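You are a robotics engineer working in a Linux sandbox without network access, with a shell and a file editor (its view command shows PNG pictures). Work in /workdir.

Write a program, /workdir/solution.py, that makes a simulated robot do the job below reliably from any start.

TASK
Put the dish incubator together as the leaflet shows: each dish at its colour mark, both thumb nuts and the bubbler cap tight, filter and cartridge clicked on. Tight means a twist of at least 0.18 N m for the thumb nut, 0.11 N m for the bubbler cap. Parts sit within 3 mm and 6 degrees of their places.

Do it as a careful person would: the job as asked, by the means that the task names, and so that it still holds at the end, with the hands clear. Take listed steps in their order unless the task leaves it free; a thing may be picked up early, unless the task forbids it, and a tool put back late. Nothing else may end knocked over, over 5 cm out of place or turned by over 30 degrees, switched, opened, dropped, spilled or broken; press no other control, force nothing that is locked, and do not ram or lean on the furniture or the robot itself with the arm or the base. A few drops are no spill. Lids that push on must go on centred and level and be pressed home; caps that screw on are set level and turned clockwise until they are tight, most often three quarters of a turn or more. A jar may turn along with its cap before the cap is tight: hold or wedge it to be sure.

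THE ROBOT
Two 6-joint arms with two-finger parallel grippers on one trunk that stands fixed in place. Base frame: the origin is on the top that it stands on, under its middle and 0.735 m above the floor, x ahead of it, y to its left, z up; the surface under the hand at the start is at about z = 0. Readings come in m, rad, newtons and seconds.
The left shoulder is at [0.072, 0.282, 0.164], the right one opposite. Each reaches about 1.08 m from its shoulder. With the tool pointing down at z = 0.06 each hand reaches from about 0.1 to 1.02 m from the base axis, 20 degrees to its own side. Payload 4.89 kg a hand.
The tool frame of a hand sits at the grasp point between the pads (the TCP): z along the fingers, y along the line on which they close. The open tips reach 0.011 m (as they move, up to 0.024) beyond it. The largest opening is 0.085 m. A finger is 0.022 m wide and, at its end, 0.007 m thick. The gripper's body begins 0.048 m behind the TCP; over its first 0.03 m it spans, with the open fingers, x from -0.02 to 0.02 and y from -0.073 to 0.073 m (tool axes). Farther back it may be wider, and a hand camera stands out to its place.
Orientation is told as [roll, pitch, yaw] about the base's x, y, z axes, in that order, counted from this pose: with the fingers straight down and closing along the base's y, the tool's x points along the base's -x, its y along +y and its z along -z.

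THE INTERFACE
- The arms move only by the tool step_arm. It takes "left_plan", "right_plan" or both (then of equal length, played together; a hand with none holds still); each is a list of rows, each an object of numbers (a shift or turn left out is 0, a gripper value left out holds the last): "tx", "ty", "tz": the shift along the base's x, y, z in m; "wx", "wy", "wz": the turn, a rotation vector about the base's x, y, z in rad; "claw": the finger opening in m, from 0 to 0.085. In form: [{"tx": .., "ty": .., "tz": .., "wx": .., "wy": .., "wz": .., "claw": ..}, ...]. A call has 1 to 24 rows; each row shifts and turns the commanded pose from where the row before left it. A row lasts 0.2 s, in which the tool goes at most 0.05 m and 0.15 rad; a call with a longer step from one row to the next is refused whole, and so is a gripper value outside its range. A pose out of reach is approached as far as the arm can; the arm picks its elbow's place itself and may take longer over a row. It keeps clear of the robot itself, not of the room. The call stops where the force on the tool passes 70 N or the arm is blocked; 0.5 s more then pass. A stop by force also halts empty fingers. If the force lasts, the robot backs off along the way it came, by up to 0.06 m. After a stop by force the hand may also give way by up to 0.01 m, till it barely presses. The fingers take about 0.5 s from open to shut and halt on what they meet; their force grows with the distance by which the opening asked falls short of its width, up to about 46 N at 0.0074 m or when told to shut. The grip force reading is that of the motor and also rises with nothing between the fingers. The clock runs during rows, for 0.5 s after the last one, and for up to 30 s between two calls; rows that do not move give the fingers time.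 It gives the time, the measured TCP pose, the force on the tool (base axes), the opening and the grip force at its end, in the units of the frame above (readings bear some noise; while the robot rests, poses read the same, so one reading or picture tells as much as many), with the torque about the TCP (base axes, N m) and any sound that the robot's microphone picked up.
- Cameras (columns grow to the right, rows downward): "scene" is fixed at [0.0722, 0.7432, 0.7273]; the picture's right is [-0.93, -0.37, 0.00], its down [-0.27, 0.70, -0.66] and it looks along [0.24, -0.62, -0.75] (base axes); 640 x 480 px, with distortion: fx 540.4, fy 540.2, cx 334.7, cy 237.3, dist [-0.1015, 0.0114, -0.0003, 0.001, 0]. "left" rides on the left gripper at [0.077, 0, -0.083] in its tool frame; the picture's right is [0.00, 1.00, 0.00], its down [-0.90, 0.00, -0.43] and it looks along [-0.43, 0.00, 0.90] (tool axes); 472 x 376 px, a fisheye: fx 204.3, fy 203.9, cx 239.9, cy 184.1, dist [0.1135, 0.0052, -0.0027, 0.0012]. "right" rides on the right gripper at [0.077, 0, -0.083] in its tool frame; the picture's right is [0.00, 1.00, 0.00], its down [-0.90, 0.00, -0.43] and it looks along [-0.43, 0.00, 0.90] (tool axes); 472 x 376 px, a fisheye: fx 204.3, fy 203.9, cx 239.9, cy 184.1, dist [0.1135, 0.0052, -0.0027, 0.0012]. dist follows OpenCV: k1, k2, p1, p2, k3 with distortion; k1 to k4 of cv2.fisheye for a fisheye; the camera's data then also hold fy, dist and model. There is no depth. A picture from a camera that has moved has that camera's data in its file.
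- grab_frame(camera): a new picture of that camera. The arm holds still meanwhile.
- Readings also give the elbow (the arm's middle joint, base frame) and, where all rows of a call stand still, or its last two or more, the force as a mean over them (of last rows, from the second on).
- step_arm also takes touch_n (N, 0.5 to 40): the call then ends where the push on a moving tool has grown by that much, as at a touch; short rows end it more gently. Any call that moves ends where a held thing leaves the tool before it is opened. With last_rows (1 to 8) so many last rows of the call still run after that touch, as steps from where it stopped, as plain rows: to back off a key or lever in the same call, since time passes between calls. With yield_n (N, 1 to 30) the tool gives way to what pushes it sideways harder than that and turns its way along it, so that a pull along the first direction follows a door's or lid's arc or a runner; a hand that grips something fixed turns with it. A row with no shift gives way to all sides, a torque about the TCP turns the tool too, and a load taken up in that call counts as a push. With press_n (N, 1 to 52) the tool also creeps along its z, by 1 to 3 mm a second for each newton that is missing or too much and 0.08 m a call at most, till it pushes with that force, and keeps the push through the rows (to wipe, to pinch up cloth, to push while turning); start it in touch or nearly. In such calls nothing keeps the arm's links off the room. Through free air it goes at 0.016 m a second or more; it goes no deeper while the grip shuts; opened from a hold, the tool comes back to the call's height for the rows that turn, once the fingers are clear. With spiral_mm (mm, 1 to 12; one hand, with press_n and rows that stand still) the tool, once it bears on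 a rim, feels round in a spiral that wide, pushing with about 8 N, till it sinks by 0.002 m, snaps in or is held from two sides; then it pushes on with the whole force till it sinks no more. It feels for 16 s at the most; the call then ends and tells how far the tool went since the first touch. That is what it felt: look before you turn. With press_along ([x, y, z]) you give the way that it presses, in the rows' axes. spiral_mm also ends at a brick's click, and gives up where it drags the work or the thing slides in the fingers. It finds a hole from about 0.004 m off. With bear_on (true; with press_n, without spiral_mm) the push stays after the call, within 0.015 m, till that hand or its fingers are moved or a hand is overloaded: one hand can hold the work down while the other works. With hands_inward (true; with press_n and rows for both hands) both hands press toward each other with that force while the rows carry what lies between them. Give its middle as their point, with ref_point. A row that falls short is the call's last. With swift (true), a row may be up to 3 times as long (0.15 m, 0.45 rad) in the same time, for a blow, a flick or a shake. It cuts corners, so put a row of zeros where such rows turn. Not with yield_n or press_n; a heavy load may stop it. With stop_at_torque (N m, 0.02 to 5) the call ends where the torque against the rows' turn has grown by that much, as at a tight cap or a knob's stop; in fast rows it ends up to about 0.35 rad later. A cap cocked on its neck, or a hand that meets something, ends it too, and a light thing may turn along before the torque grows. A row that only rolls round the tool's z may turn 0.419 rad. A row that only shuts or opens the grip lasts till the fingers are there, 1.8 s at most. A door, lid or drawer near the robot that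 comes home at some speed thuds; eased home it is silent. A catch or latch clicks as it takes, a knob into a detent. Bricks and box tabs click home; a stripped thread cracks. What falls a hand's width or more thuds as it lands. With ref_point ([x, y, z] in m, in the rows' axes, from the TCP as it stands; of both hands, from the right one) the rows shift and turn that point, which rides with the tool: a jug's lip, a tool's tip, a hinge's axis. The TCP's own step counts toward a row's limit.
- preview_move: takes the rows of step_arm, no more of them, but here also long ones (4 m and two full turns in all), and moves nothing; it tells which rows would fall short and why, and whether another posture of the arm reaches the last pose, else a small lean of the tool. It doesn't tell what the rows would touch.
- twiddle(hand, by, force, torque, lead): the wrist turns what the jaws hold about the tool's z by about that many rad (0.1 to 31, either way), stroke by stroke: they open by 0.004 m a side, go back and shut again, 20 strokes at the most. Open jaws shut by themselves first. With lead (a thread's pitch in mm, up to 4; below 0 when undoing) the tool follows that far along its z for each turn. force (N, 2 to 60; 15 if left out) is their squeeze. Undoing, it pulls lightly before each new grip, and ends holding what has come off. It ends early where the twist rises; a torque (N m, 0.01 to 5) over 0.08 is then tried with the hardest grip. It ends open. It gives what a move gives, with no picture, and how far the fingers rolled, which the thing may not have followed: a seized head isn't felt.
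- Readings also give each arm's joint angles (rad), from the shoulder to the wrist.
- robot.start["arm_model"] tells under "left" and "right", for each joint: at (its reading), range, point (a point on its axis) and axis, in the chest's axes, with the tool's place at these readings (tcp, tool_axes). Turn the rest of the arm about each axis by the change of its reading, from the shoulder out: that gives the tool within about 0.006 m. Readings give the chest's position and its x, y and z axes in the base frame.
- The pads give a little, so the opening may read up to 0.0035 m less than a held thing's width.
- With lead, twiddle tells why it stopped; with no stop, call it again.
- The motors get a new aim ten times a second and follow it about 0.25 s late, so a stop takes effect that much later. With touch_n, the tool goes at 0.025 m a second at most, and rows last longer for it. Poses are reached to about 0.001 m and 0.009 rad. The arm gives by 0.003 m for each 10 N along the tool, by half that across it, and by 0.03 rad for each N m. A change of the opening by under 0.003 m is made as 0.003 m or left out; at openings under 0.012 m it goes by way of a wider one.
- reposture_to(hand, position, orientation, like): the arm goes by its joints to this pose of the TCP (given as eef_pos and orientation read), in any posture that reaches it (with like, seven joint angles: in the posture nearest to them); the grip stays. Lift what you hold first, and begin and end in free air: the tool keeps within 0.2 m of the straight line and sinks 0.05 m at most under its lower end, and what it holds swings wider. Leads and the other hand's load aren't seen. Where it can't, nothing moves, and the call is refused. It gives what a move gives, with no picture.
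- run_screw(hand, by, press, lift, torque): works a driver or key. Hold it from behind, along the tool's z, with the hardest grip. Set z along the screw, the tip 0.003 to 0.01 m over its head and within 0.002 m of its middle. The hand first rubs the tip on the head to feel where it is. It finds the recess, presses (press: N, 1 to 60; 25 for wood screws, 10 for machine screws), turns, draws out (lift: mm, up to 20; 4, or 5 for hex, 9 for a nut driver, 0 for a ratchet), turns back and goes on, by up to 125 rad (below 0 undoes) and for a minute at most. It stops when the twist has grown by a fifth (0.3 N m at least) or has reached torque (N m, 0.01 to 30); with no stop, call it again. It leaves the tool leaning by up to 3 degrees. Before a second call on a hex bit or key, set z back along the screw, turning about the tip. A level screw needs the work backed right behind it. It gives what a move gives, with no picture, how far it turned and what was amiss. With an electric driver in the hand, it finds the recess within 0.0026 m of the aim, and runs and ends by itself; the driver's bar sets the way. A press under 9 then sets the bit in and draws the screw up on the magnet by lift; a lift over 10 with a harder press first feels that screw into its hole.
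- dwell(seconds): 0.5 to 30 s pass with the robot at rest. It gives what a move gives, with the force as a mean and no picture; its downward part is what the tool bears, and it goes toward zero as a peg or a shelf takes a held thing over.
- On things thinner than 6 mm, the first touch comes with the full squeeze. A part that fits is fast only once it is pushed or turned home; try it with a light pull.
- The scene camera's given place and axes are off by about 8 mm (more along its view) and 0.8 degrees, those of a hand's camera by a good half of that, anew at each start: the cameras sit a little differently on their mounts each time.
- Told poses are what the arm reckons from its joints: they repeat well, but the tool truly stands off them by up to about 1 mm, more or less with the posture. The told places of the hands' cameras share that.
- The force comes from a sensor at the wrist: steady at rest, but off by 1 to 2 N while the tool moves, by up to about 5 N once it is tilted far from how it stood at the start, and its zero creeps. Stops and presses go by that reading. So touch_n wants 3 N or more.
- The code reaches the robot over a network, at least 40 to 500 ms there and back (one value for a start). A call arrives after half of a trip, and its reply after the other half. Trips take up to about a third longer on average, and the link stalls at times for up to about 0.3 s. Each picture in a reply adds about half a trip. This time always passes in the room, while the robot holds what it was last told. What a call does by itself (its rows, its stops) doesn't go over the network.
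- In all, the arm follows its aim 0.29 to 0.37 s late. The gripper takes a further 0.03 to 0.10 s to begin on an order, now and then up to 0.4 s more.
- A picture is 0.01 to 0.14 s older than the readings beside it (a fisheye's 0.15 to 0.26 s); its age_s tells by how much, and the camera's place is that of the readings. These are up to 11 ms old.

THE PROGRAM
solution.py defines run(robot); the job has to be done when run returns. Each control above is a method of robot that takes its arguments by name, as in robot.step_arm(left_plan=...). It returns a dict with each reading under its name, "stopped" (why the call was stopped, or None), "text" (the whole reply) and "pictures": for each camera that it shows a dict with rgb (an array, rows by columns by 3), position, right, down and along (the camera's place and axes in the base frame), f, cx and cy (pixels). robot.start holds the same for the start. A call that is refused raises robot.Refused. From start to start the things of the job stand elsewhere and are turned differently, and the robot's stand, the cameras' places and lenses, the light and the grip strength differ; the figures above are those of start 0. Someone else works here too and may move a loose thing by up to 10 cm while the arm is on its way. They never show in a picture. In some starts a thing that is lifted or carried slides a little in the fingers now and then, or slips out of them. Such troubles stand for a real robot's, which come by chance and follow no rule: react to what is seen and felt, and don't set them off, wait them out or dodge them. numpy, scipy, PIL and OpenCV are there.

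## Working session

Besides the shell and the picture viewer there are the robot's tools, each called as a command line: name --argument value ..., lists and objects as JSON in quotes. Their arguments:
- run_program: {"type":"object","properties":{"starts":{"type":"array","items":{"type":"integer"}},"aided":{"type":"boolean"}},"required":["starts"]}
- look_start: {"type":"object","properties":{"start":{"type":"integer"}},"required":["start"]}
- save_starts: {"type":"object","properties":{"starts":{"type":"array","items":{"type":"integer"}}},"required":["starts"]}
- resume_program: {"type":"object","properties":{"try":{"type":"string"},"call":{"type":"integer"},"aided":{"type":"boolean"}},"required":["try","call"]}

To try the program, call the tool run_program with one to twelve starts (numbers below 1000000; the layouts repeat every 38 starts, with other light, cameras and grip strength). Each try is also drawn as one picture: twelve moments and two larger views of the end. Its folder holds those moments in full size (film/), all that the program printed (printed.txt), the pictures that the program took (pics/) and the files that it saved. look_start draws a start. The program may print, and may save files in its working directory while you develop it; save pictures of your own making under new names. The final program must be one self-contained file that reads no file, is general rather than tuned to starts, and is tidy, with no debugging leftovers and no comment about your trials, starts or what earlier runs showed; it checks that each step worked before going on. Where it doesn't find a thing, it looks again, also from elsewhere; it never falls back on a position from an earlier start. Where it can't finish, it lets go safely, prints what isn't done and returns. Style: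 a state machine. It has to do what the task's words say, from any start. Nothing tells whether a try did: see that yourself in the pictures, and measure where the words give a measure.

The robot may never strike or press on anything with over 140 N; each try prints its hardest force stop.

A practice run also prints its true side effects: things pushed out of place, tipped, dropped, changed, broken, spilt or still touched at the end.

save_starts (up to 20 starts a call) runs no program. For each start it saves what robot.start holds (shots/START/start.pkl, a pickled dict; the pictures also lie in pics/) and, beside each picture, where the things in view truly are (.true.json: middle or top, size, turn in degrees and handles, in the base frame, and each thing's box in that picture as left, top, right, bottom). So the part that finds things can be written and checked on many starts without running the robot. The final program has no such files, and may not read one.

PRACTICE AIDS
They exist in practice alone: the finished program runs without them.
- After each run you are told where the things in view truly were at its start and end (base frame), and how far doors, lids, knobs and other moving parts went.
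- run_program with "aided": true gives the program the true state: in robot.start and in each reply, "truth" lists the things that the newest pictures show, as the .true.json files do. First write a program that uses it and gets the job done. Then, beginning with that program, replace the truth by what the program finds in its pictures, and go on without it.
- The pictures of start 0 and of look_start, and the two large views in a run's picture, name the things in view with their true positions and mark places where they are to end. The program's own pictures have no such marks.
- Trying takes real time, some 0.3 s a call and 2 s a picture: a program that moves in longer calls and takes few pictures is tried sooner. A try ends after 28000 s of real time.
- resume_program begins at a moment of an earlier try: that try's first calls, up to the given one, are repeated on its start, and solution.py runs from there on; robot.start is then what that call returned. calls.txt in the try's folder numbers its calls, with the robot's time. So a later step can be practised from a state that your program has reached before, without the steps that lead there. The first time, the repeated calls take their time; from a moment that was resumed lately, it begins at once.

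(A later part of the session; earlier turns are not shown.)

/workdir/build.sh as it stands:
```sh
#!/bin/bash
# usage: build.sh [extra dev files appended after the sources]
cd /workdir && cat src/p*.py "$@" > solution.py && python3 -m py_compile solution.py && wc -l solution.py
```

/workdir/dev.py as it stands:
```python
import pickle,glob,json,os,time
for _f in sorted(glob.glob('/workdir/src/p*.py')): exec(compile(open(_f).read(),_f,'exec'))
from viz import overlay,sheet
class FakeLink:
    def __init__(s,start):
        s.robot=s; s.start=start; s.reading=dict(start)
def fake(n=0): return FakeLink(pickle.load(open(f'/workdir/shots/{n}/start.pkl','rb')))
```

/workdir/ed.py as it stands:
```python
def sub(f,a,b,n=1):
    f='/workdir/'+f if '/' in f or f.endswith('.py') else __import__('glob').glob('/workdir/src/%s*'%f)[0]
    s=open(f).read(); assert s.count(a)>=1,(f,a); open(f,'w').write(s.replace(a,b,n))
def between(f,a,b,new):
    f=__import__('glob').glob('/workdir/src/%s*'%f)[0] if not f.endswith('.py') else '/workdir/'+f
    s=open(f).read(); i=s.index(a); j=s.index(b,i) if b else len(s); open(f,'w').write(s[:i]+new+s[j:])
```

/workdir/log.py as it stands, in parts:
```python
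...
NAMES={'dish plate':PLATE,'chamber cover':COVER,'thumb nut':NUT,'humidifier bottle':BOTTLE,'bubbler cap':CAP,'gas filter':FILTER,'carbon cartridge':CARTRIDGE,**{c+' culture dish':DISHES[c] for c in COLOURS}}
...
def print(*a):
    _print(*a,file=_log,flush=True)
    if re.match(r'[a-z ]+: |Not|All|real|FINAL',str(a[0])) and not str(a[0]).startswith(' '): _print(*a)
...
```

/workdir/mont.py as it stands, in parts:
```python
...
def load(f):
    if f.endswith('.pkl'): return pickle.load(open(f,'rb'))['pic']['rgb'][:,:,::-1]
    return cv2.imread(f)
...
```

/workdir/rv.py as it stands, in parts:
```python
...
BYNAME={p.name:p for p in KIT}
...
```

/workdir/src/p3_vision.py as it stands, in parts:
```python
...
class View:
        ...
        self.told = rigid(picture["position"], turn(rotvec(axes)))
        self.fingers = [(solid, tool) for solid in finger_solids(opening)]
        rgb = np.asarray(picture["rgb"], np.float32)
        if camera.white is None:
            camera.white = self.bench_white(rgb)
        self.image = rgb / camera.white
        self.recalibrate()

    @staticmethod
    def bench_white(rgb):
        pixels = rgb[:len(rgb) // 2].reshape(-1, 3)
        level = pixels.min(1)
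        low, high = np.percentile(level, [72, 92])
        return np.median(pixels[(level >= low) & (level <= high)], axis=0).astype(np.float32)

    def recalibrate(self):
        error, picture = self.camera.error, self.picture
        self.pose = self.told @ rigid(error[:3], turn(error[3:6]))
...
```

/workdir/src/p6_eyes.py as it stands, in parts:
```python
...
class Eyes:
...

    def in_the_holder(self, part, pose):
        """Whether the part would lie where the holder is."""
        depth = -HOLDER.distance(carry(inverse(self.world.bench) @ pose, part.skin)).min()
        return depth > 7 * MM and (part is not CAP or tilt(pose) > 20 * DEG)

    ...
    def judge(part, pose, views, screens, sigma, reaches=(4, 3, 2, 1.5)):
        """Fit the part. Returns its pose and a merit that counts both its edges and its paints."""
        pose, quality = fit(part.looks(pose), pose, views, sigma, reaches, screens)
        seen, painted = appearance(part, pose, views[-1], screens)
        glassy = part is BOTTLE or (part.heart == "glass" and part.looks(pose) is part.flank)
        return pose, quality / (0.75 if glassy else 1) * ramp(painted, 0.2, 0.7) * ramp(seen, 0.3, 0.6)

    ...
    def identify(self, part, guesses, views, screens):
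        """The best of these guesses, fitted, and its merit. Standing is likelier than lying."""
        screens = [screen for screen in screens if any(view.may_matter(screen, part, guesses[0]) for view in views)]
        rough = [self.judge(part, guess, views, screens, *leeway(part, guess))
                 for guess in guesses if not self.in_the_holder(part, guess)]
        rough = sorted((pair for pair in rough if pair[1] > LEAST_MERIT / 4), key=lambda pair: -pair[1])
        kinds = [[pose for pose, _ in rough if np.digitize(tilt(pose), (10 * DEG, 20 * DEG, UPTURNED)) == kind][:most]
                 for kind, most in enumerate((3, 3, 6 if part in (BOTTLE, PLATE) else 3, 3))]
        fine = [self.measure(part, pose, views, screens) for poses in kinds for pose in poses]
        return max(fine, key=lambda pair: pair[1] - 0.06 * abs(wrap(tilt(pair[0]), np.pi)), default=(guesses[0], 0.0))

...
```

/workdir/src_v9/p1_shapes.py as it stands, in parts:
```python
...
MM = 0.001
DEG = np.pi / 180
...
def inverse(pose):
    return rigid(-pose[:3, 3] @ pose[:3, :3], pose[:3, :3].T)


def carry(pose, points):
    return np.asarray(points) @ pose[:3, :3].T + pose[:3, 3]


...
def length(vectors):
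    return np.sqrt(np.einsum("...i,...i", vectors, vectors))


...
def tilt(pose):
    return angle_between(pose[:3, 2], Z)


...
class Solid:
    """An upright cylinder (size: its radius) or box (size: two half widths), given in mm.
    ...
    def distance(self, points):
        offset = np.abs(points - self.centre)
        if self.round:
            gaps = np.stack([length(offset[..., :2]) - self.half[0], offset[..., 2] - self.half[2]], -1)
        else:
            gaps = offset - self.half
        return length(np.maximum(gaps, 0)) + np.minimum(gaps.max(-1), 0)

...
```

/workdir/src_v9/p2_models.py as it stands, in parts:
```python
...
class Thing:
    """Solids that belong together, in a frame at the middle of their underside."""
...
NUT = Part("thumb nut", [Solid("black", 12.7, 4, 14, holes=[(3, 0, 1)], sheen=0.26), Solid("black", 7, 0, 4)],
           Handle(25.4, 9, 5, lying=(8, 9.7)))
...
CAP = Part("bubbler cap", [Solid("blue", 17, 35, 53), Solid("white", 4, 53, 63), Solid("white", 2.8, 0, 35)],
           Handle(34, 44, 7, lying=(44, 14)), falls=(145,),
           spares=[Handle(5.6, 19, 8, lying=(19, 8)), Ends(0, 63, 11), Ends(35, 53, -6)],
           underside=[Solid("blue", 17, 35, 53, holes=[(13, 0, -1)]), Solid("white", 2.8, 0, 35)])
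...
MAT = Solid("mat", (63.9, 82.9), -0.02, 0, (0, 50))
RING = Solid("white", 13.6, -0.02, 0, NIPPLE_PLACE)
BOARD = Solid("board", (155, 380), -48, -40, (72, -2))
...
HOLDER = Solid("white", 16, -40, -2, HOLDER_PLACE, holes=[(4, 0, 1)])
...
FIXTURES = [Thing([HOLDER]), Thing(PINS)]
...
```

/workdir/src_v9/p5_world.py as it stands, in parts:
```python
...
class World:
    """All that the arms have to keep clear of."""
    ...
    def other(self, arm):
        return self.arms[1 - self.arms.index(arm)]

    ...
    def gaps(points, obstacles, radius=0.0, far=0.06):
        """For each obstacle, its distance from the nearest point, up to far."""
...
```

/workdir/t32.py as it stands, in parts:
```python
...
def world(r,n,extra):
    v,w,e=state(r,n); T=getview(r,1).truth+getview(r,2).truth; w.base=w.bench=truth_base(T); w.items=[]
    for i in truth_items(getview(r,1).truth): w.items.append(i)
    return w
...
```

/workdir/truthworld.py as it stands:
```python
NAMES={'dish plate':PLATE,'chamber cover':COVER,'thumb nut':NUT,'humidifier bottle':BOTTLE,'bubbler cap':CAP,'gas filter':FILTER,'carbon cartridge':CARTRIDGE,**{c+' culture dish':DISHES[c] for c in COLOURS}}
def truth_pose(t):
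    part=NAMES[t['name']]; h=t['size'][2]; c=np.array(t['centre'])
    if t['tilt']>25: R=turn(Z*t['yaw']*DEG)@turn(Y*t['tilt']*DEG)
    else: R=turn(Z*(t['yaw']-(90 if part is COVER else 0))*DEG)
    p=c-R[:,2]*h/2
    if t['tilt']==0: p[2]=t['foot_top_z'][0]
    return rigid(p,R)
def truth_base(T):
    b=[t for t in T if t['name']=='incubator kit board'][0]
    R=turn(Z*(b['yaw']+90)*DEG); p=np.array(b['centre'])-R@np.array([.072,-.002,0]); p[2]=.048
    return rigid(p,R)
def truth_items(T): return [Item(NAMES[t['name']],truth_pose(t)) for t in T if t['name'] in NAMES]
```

```bash
cd /workdir && export OMP_NUM_THREADS=1 && cat > t91.py <<'E'
# overlap depth of real and false nuts as held in the world
from rv import *
import collections
R=[]
for d in sorted(glob.glob('runs/03[8]*')+glob.glob('runs/04[367]*')):
    seen=set(); T=[]
    F=sorted(glob.glob(d+'/v*.pkl'))
    XS=[pickle.load(open(f,'rb')) for f in F]
    T=[t['centre'] for x in XS for t in x['truth'] or [] if t['name']=='thumb nut']
    for n,x in enumerate(XS):
        for k,(name,pose,seated,dist,vn) in enumerate(x['items']):
            if name=='thumb nut' and not seated and vn is not None and pose.tobytes() not in seen:
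                seen.add(pose.tobytes())
                obs=[(t,x['bench']) for t in FIXTURES]+[(BYNAME[i[0]],i[1]) for j,i in enumerate(x['items']) if j!=k]
                g=World.gaps(carry(pose,NUT.skin),obs); real=length(np.array(T)-carry(pose,.007*Z)).min()<.02
                if not real or g.min()<-.001: print(d[5:],n,'real' if real else 'FALSE','%.1f'%(g.min()/MM),getattr(obs[g.argmin()][0],'name',g.argmin()),'d %.2f'%dist)
E
python3 t91.py
```

```text
038_start158 10 real -2.1 1 d 0.39
038_start158 19 real -2.3 1 d 0.22
038_start158 41 real -2.0 1 d 0.21
038_start159 10 FALSE 60.0 0 d 0.39
038_start159 13 FALSE -1.4 dish plate d 0.12
038_start159 17 FALSE -0.0 dish plate d 0.14
038_start159 21 FALSE 2.0 dish plate d 0.12
038_start160 10 FALSE 60.0 0 d 0.35
038_start160 10 FALSE 60.0 0 d 0.38
038_start160 11 FALSE 60.0 0 d 0.22
038_start160 13 FALSE -1.0 dish plate d 0.13
038_start160 14 FALSE 24.0 dish plate d 0.17
038_start160 14 FALSE 37.7 thumb nut d 0.20
038_start160 17 FALSE 15.0 dish plate d 0.27
038_start160 17 FALSE 31.2 dish plate d 0.21
038_start160 20 real -2.0 1 d 0.40
038_start160 21 real -2.4 1 d 0.23
038_start160 23 FALSE 2.0 dish plate d 0.12
038_start160 33 real -1.8 1 d 0.24
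038_start160 43 real -2.4 1 d 0.21
038_start160 47 real -2.3 1 d 0.21
038_start163 10 real -2.5 1 d 0.38
038_start163 22 real -2.2 1 d 0.23
038_start163 30 real -2.2 1 d 0.22
038_start163 44 FALSE -5.1 cartridge d 0.26
038_start163 50 real -2.3 1 d 0.30
038_start163 51 real -2.5 1 d 0.21
038_start167 10 real -2.9 1 d 0.39
038_start167 19 real -2.7 1 d 0.23
038_start167 41 real -2.6 1 d 0.21
038_start168 10 real -2.6 1 d 0.39
038_start168 19 real -3.1 1 d 0.23
038_start168 45 real -2.3 1 d 0.21
038_start169 10 FALSE 60.0 0 d 0.38
038_start169 12 FALSE 60.0 0 d 0.23
038_start169 14 FALSE 60.0 0 d 0.17
038_start169 15 FALSE 60.0 0 d 0.21
038_start169 21 FALSE -0.5 dish plate d 0.15
038_start169 26 FALSE -3.9 dish plate d 0.22
038_start169 30 FALSE -5.2 cartridge d 0.38
038_start224 10 FALSE 60.0 0 d 0.36
038_start224 11 FALSE 60.0 0 d 0.24
038_start224 14 FALSE -1.4 dish plate d 0.12
038_start224 15 FALSE 42.3 dish plate d 0.17
038_start224 18 FALSE -4.5 dish plate d 0.10
038_start224 22 FALSE 2.0 dish plate d 0.17
038_start224 38 FALSE -3.0 dish plate d 0.17
038_start224 40 FALSE 0.3 dish plate d 0.19
043_start172 10 FALSE 60.0 0 d 0.39
043_start172 11 FALSE 60.0 0 d 0.23
043_start172 13 FALSE -2.1 dish plate d 0.13
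043_start172 14 FALSE 12.3 dish plate d 0.17
043_start174 10 real -2.6 1 d 0.38
043_start174 19 real -3.3 1 d 0.23
043_start174 45 real -2.1 1 d 0.20
043_start175 10 FALSE 60.0 0 d 0.37
043_start175 14 FALSE 60.0 0 d 0.19
043_start175 17 FALSE 0.6 dish plate d 0.12
043_start175 21 FALSE 3.1 dish plate d 0.13
043_start175 26 FALSE -2.2 dish plate d 0.16
043_start175 29 FALSE 1.1 dish plate d 0.17
043_start175 33 FALSE 1.5 dish plate d 0.16
043_start175 36 FALSE 0.4 dish plate d 0.20
043_start175 40 FALSE 60.0 0 d 0.44
043_start177 10 FALSE 38.2 dish plate d 0.34
043_start177 11 FALSE 38.3 dish plate d 0.19
043_start177 13 FALSE -1.7 dish plate d 0.12
043_start183 10 FALSE 60.0 0 d 0.35
043_start183 10 FALSE 60.0 0 d 0.36
043_start183 13 FALSE -1.8 dish plate d 0.12
043_start183 13 FALSE 36.9 thumb nut d 0.14
043_start183 17 FALSE -1.6 dish plate d 0.12
043_start183 25 FALSE -0.3 dish plate d 0.13
043_start185 10 real -2.1 1 d 0.40
043_start185 19 real -2.2 1 d 0.22
043_start189 10 real -2.1 1 d 0.39
043_start189 19 real -3.0 1 d 0.21
043_start189 41 real -2.0 1 d 0.20
046_start181 10 real -2.5 1 d 0.40
046_start181 33 real -2.5 1 d 0.23
046_start184 10 FALSE 60.0 0 d 0.36
046_start184 10 FALSE 60.0 0 d 0.35
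046_start184 13 FALSE 50.9 dish plate d 0.15
046_start184 16 FALSE 0.9 dish plate d 0.14
046_start184 17 FALSE -5.1 gas filter d 0.34
046_start184 17 FALSE -6.3 dish plate d 0.12
046_start184 44 real -2.4 1 d 0.23
046_start190 10 FALSE 60.0 0 d 0.37
046_start190 10 FALSE 60.0 0 d 0.36
046_start190 16 FALSE -6.3 dish plate d 0.11
046_start190 20 FALSE -0.0 dish plate d 0.12
046_start190 20 FALSE -0.8 dish plate d 0.13
046_start190 24 FALSE -2.6 dish plate d 0.15
046_start190 32 FALSE 2.9 dish plate d 0.21
046_start190 35 FALSE 2.6 dish plate d 0.19
046_start190 36 FALSE 1.5 dish plate d 0.17
046_start190 40 FALSE -2.8 dish plate d 0.21
046_start190 47 real -2.0 1 d 0.45
046_start190 48 real -2.1 1 d 0.21
046_start190 52 real -2.0 1 d 0.21
046_start191 10 real -3.2 1 d 0.39
046_start191 19 real -2.5 1 d 0.22
046_start191 44 real -2.2 1 d 0.20
046_start194 10 FALSE 50.8 dish plate d 0.34
046_start194 11 FALSE 60.0 0 d 0.21
046_start194 12 FALSE 4.0 dish plate d 0.17
046_start194 14 FALSE 60.0 0 d 0.18
046_start195 10 FALSE 60.0 0 d 0.33
046_start195 14 FALSE 60.0 0 d 0.17
046_start196 10 real -2.3 1 d 0.40
046_start196 19 real -2.6 1 d 0.22
046_start196 41 real -2.6 1 d 0.22
046_start197 10 FALSE 60.0 0 d 0.35
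046_start197 14 FALSE -3.6 dish plate d 0.18
046_start197 17 FALSE -2.7 dish plate d 0.13
046_start197 21 FALSE 0.0 dish plate d 0.13
046_start197 22 FALSE -0.1 dish plate d 0.20
046_start198 10 real -2.2 1 d 0.39
046_start198 10 FALSE 60.0 0 d 0.33
046_start198 13 FALSE -1.4 dish plate d 0.12
046_start198 17 FALSE -1.2 dish plate d 0.13
046_start198 19 real -3.1 1 d 0.24
046_start198 21 FALSE -1.1 dish plate d 0.16
046_start198 22 FALSE -1.3 dish plate d 0.18
046_start198 26 FALSE 1.4 dish plate d 0.19
046_start198 30 FALSE 0.4 dish plate d 0.19
046_start198 36 real -3.4 1 d 0.45
046_start198 41 real -3.0 1 d 0.21
046_start198 41 real -3.0 1 d 0.21
046_start198 45 real -2.9 1 d 0.21
047_start190 10 FALSE 60.0 0 d 0.38
047_start190 10 FALSE 60.0 0 d 0.39
047_start190 11 FALSE 60.0 0 d 0.25
047_start190 12 FALSE 4.7 dish plate d 0.16
047_start190 14 FALSE 48.6 thumb nut d 0.18
047_start190 14 FALSE -1.8 dish plate d 0.16
047_start190 23 FALSE -0.9 dish plate d 0.13
047_start190 24 FALSE 1.9 dish plate d 0.17
047_start190 27 FALSE 1.7 dish plate d 0.16
047_start190 32 FALSE -1.2 dish plate d 0.18
047_start190 33 real -2.1 1 d 0.22
047_start190 52 real -1.8 1 d 0.21
047_start199 19 FALSE 60.0 0 d 0.42
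047_start199 28 real -2.1 1 d 0.18
047_start199 41 real -1.6 1 d 0.21
047_start200 10 FALSE 57.7 bottle d 0.37
047_start200 15 FALSE 17.8 dish plate d 0.19
047_start200 18 FALSE -15.4 0 d 0.42
047_start201 10 real -2.6 1 d 0.39
047_start201 19 real -2.3 1 d 0.23
047_start201 45 real -2.2 1 d 0.21
047_start203 10 FALSE 60.0 0 d 0.40
047_start203 11 FALSE 60.0 0 d 0.21
047_start203 14 FALSE 28.5 dish plate d 0.17
047_start203 21 FALSE -2.4 dish plate d 0.14
047_start203 26 FALSE -5.8 dish plate d 0.18
047_start203 27 FALSE 2.1 dish plate d 0.20
047_start203 35 FALSE 2.5 dish plate d 0.18
047_start203 41 real -3.6 1 d 0.45
047_start203 46 real -2.6 1 d 0.20
047_start203 50 real -2.3 1 d 0.20
047_start205 10 real -2.3 1 d 0.39
047_start205 22 real -2.8 1 d 0.25
047_start205 44 real -2.2 1 d 0.21
047_start206 10 real -3.0 1 d 0.38
047_start206 19 real -2.6 1 d 0.22
047_start206 48 real -2.0 1 d 0.20
047_start219 10 FALSE 23.3 thumb nut d 0.36
047_start219 10 FALSE 22.6 thumb nut d 0.41
047_start219 12 FALSE 4.4 dish plate d 0.15
047_start219 13 FALSE 60.0 0 d 0.17
047_start219 14 FALSE 11.3 dish plate d 0.18
047_start219 18 FALSE 4.2 dish plate d 0.15
047_start219 20 real -1.8 1 d 0.38
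047_start219 20 FALSE -13.0 0 d 0.42
047_start219 25 real -2.5 1 d 0.25
047_start219 33 FALSE -5.0 cartridge d 0.27
047_start219 37 real -2.5 1 d 0.18
047_start219 52 FALSE -0.0 cover d 0.42
047_start219 55 FALSE -8.9 bubbler cap d 0.31
047_start219 60 real -1.8 1 d 0.30
047_start219 64 real -1.9 1 d 0.30
047_start219 66 FALSE -4.7 gas filter d 0.25
047_start219 68 real -2.5 1 d 0.25
047_start235 10 FALSE 60.0 0 d 0.39
047_start235 13 FALSE 37.3 dish plate d 0.16
047_start235 21 FALSE -1.1 dish plate d 0.15
047_start235 26 FALSE 0.6 dish plate d 0.16
047_start235 30 FALSE 0.8 dish plate d 0.20
047_start235 33 FALSE 2.0 dish plate d 0.12
```

```bash
cd /workdir && export OMP_NUM_THREADS=1 && grep -n "FIXTURES\|in_the_holder" src/*.py *.py | grep -v '^solution\|^t[0-9]' ; python3 - <<'E'
from ed import *
between('p6','    def in_the_holder(','    @staticmethod\n    def judge(','''    def ruled_out(self, part, pose):
        """Whether the part would lie where the holder is. The mat looks like a nut, but none gets onto it."""
        depth = -HOLDER.distance(carry(inverse(self.world.bench) @ pose, part.skin)).min()
        on_the_mat = part is NUT and CHAMBER.distance(carry(inverse(self.world.base) @ pose, part.middle)) < 0
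        return on_the_mat or (depth > 7 * MM and (part is not CAP or tilt(pose) > 20 * DEG))

    def shadowy(self, item):
        """Whether it is a nut that lies where something else is, and so may be only that thing's shadow."""
        others = [(other.part, other.pose) for other in self.world.items if other is not item]
        gaps = self.world.gaps(carry(item.pose, item.part.skin), [(Thing([HOLDER]), self.world.bench), *others])
        return item.part is NUT and gaps.min() < -2.5 * MM

''')
sub('p6','self.in_the_holder(','self.ruled_out(')
sub('p2','RING = Solid(','CHAMBER = Solid("glass", (69, 88), 0, 32, (0, 50))\nRING = Solid(')
E
python3 t60.py 'nut' '04[67]' 1;  python3 t39.py 'nut' '04[367]' 5 'false|off'
```

```text
src/p2_models.py:156:FIXTURES = [Thing([HOLDER]), Thing(PINS)]
src/p5_world.py:123:        fixed = [(BASE, self.base), *((thing, self.bench) for thing in (BENCH, *FIXTURES))]
src/p6_eyes.py:274:    def in_the_holder(self, part, pose):
src/p6_eyes.py:318:                 for guess in guesses if not self.in_the_holder(part, guess)]
[(('nut', 0, 'fail'), 2), (('nut', 0, 'good'), 117), (('nut', 0, 'off'), 5), (('nut', 1, 'fail'), 2), (('nut', 1, 'good'), 117), (('nut', 1, 'off'), 5)]
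nut 0 off 046_start181/v062.pkl approach err[-0.5  0.2 -1. ] tilt 0/10
nut 1 off 046_start181/v062.pkl approach err[-0.5  0.2 -1. ] tilt 0/10
nut 0 off 047_start219/v045.pkl inspect err[ 0.8  0.1 -1. ] tilt 0/10
nut 1 off 047_start219/v045.pkl inspect err[ 0.8  0.1 -1. ] tilt 0/10
nut 0 fail 047_start219/v048.pkl inspect err[ 0.2 -0.2 -0. ] tilt 0/0
nut 1 fail 047_start219/v048.pkl inspect err[ 0.2 -0.2 -0. ] tilt 0/0
nut 0 fail 047_start219/v052.pkl inspect err[  4.  297.2  82.5] tilt 90/10
nut 1 fail 047_start219/v052.pkl inspect err[  4.  297.2  82.5] tilt 90/10
nut 0 off 047_start219/v064.pkl inspect err[ 0.6  0.  -1. ] tilt 0/10
nut 1 off 047_start219/v064.pkl inspect err[ 0.6  0.  -1. ] tilt 0/10
nut 0 off 047_start219/v065.pkl approach err[-0.6 -0.8  1.1] tilt 9/0
nut 1 off 047_start219/v065.pkl approach err[-0.6 -0.8  1.1] tilt 9/0
nut 0 off 047_start219/v068.pkl approach err[ 0.1 -0.2 -1. ] tilt 0/10
nut 1 off 047_start219/v068.pkl approach err[ 0.1 -0.2 -1. ] tilt 0/10
[(('thumb nut', 'false'), 1), (('thumb nut', 'good'), 160), (('thumb nut', 'missed'), 9), (('thumb nut', 'off'), 6)]
thumb nut false 043_start185 19 approach err[-67.5 175.3  45.4] tilt 90/0
thumb nut off 046_start190 26 approach err[1.5 5.2 5.5] tilt 90/0
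thumb nut off 046_start193 44 approach err[-7.1 -1.8  5.5] tilt 90/0
thumb nut off 046_start197 27 approach err[ 0.3 -5.2 -5.3] tilt 9/90
thumb nut off 047_start199 30 inspect err[-4.2  9.3  9.5] tilt 90/44
thumb nut off 047_start199 40 inspect err[0.5 4.8 9.5] tilt 90/44
thumb nut off 047_start199 50 seek err[-0.5 -0.4 -4. ] tilt 0/43
```

```bash
cd /workdir && export OMP_NUM_THREADS=1 && cat > t92.py <<'E'
# false items held in the world
from rv import *
import collections,sys
for d in sorted(glob.glob('runs/%s*'%sys.argv[1])):
    seen=set()
    XS=[pickle.load(open(f,'rb')) for f in sorted(glob.glob(d+'/v*.pkl'))]
    T=collections.defaultdict(list)
    for x in XS:
        for t in x['truth'] or []:
            if t['name'] in NAMES: T[NAMES[t['name']].name].append(t['centre']); T['h',NAMES[t['name']].name]=t['size'][2]
    for n,x in enumerate(XS):
        for k,(name,pose,seated,dist,vn) in enumerate(x['items']):
            if name not in sys.argv[2:] and not seated and vn is not None and (name,vn,dist) not in seen:
                seen.add((name,vn,dist)); c=carry(pose,T['h',name]/2*Z); e=length(np.array(T[name])-c).min()
                if e>.025: print(d[5:],n-1,name,'off %.0f'%(e/MM),'d %.2f'%dist,'tilt %.0f'%(tilt(pose)/DEG),'at',carry(inverse(x['bench']),c)/MM,'lasts',sum((name,vn,dist) in [(i[0],i[4],i[3]) for i in y['items']] for y in XS))
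E
python3 t92.py '04[367]' 'thumb nut'
```

```text
043_start175 22 bubbler cap off 25 d 0.28 tilt 90 at [ 170.8 -337.7  -23. ] lasts 29
043_start182 28 bottle off 97 d 0.17 tilt 90 at [ 39.8 110.8  30.1] lasts 1
043_start189 9 bubbler cap off 25 d 0.40 tilt 90 at [ 156.6 -339.4  -23. ] lasts 44
046_start181 11 bottle off 61 d 0.21 tilt 0 at [154.2 203.1  -6. ] lasts 1
046_start184 9 bottle off 196 d 0.39 tilt 90 at [ 169.4 -341.7  -22.9] lasts 13
046_start196 9 bubbler cap off 26 d 0.41 tilt 90 at [ 141.3 -346.7  -23. ] lasts 14
046_start197 9 bottle off 29 d 0.42 tilt 90 at [ 135.3 -392.7  -30.9] lasts 31
046_start197 52 bottle off 79 d 0.32 tilt 90 at [ 185.1 -362.3  -30.9] lasts 1
046_start197 58 bottle off 61 d 0.37 tilt 0 at [  70.4 -139.2   33.9] lasts 1
046_start197 59 bottle off 56 d 0.12 tilt 0 at [  68.  -134.8   33.9] lasts 1
046_start197 60 bottle off 82 d 0.31 tilt 90 at [ 163.4 -332.6  -22.9] lasts 1
047_start190 12 bottle off 64 d 0.32 tilt 90 at [184.9  48.1 -22.9] lasts 14
047_start205 9 bottle off 136 d 0.37 tilt 90 at [ -11.4 -210.9  -22.9] lasts 10
047_start235 13 bottle off 117 d 0.34 tilt 90 at [   6.8 -193.   -22.9] lasts 4
```

```bash
cd /workdir && for r in 235 199; do grep -B8 -A16 'met something' runs/047_start$r/log.txt | cut -c1-200; echo ------; done; grep -c 'met something' runs/04[367]*/log.txt | grep -v ':0'
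```

```text
seat     bottle      c356 v56 t946 r2253 cpu0.0 
     settle bottle m 0.80 d[-0.6  0.4 -0. ] a0.7 err[-2.  1. -0.] tilt 0/0 yaw -0 base[-0.  -0.2]
check    bottle      c357 v56 t946 r2254 cpu0.1 
inspect  bubbler cap c362 v57 t954 r2267 cpu0.9 
plan     bubbler cap c366 v58 t961 r2278 cpu2.3 left lean 15/75 gap 1.4/10.0 aside False
approach bubbler cap c370 v58 t968 r2289 cpu0.8 err[-1.2  0.1 -0. ] tilt 90/90 yaw 0
     lower stop [0.5 0.3 3. ] [ 0.4  0.  -0.4] [-1.  2.  0.]
grip     bubbler cap c373 v59 t975 r2300 cpu0.0 w 42.3
bubbler cap: the left hand met something on its way down
recover  bubbler cap c374 v59 t976 r2303 cpu0.0 
inspect  bubbler cap c379 v59 t986 r2318 cpu1.2 
plan     bubbler cap c383 v60 t994 r2332 cpu2.6 left lean 30/60 gap 1.0/10.0 aside False
approach bubbler cap c387 v60 t1001 r2341 cpu1.7 err[-0.6  0.2 -0. ] tilt 90/90 yaw 0
grip     bubbler cap c391 v61 t1009 r2352 cpu0.0 w 34.3
     settle bottle m 0.63 d[ 1.3  0.3 -0. ] a0.2 err[-0.1  0.2 -0. ] tilt 0/0 yaw -0 base[ 0.4 -0.9]
deliver  bubbler cap c394 v61 t1014 r2362 cpu0.3 hold err[ 0.2 -0.2  0.5] tilt 0/1 yaw 0 base[ 0.4 -0.9]
     feel True [ 0.5 -0.1  3.9] F [ 2.9 -1.6 -0.9]
     feel False [0.2 0.1 0.2] F [ 2.  -0.9 -0.1]
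seat     bubbler cap c402 v62 t1034 r2416 cpu0.0 
     settle bubbler cap m 0.71 d[-0.5  0.4 -0. ] a0.0 err[-1.4  1.1  0.5] tilt 0/0 yaw 0 base[ 0.3 -0.2]
check    bubbler cap c405 v62 t1037 r2421 cpu0.3 
     . twiddle ['fingers rolled: 9.425'] z 133.6
     . twiddle ['fingers rolled: 9.425'] z 129.0
     . twiddle ['fingers rolled: 0.017', 'stopped: the twist at the wrist rose to the torque asked for'] z 129.4
screw    bubbler cap c416 v63 t1141 r2698 cpu0.2 
------
approach bubbler cap c371 v63 t1028 r2338 cpu0.8 err[-0.3  0.2 -0. ] tilt 90/90 yaw 0
grip     bubbler cap c374 v64 t1036 r2349 cpu0.0 w 62.8
put_aside bubbler cap c381 v64 t1056 r2386 cpu0.1 
inspect  bubbler cap c386 v64 t1066 r2404 cpu0.6 
plan     bubbler cap c388 v65 t1066 r2408 cpu1.0 right lean 45/45 gap 3.0/10.0 aside False
approach bubbler cap c392 v65 t1074 r2417 cpu0.8 err[-0.4 -0.4 -0. ] tilt 90/90 yaw 0
     lower stop [ 0.4 -0.4  3.3] [-0.6 -0.3  1.2] [ -3. -15.  -5.]
grip     bubbler cap c395 v66 t1082 r2428 cpu0.0 w 46.8
bubbler cap: the right hand met something on its way down
recover  bubbler cap c396 v66 t1083 r2433 cpu0.0 
inspect  bubbler cap c400 v66 t1089 r2445 cpu2.5 
plan     bubbler cap c402 v67 t1089 r2453 cpu1.5 right lean 15/75 gap 5.7/7.5 aside False
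approach bubbler cap c406 v67 t1100 r2463 cpu1.0 err[-0.3 -0.2 -0. ] tilt 90/90 yaw 0
grip     bubbler cap c409 v68 t1108 r2474 cpu0.0 w 33.7
     settle bottle m 0.60 d[ 0.3  0.7 -0. ] a0.0 err[-0.5  0.9 -0. ] tilt 0/0 yaw -1 base[-0.5 -0.2]
deliver  bubbler cap c412 v68 t1114 r2493 cpu0.3 hold err[-0.2  0.   1. ] tilt 0/1 yaw 0 base[-0.5 -0.2]
     feel True [0.2 0.9 2.4] F [-1.4  1.8  0.6]
     . step_arm ['the right tool went since the first touch: [-0.0023, -0.003, 0.0002]'] z 126.5
     feel True [-1.6 -2.8  2.5] F [-0.7  1.5  1.6]
     feel True [1.6 0.2 2.3] F [-1.7 -2.2  1.5]
     . step_arm ['the right tool went since the first touch: [-0.0008, -0.003, -0.0007]'] z 125.4
     feel True [-0.  -2.8  1.5] F [0.2 6.  1.9]
seat     bubbler cap c428 v69 t1181 r2749 cpu0.2 
     settle bubbler cap m 0.61 d[ 0.2 -0.9 -0. ] a0.0 err[ 0.2 -0.5  0.5] tilt 0/0 yaw 0 base[1.4 0. ]
check    bubbler cap c431 v69 t1186 r2757 cpu0.4 
------
runs/046_start181/log.txt:6
runs/047_start199/log.txt:1
runs/047_start235/log.txt:1
```

```bash
cd /workdir && awk 'length>120{print FILENAME": "FNR": "length}' src/*.py; ./build.sh log.py
```

```text
2321 solution.py
```

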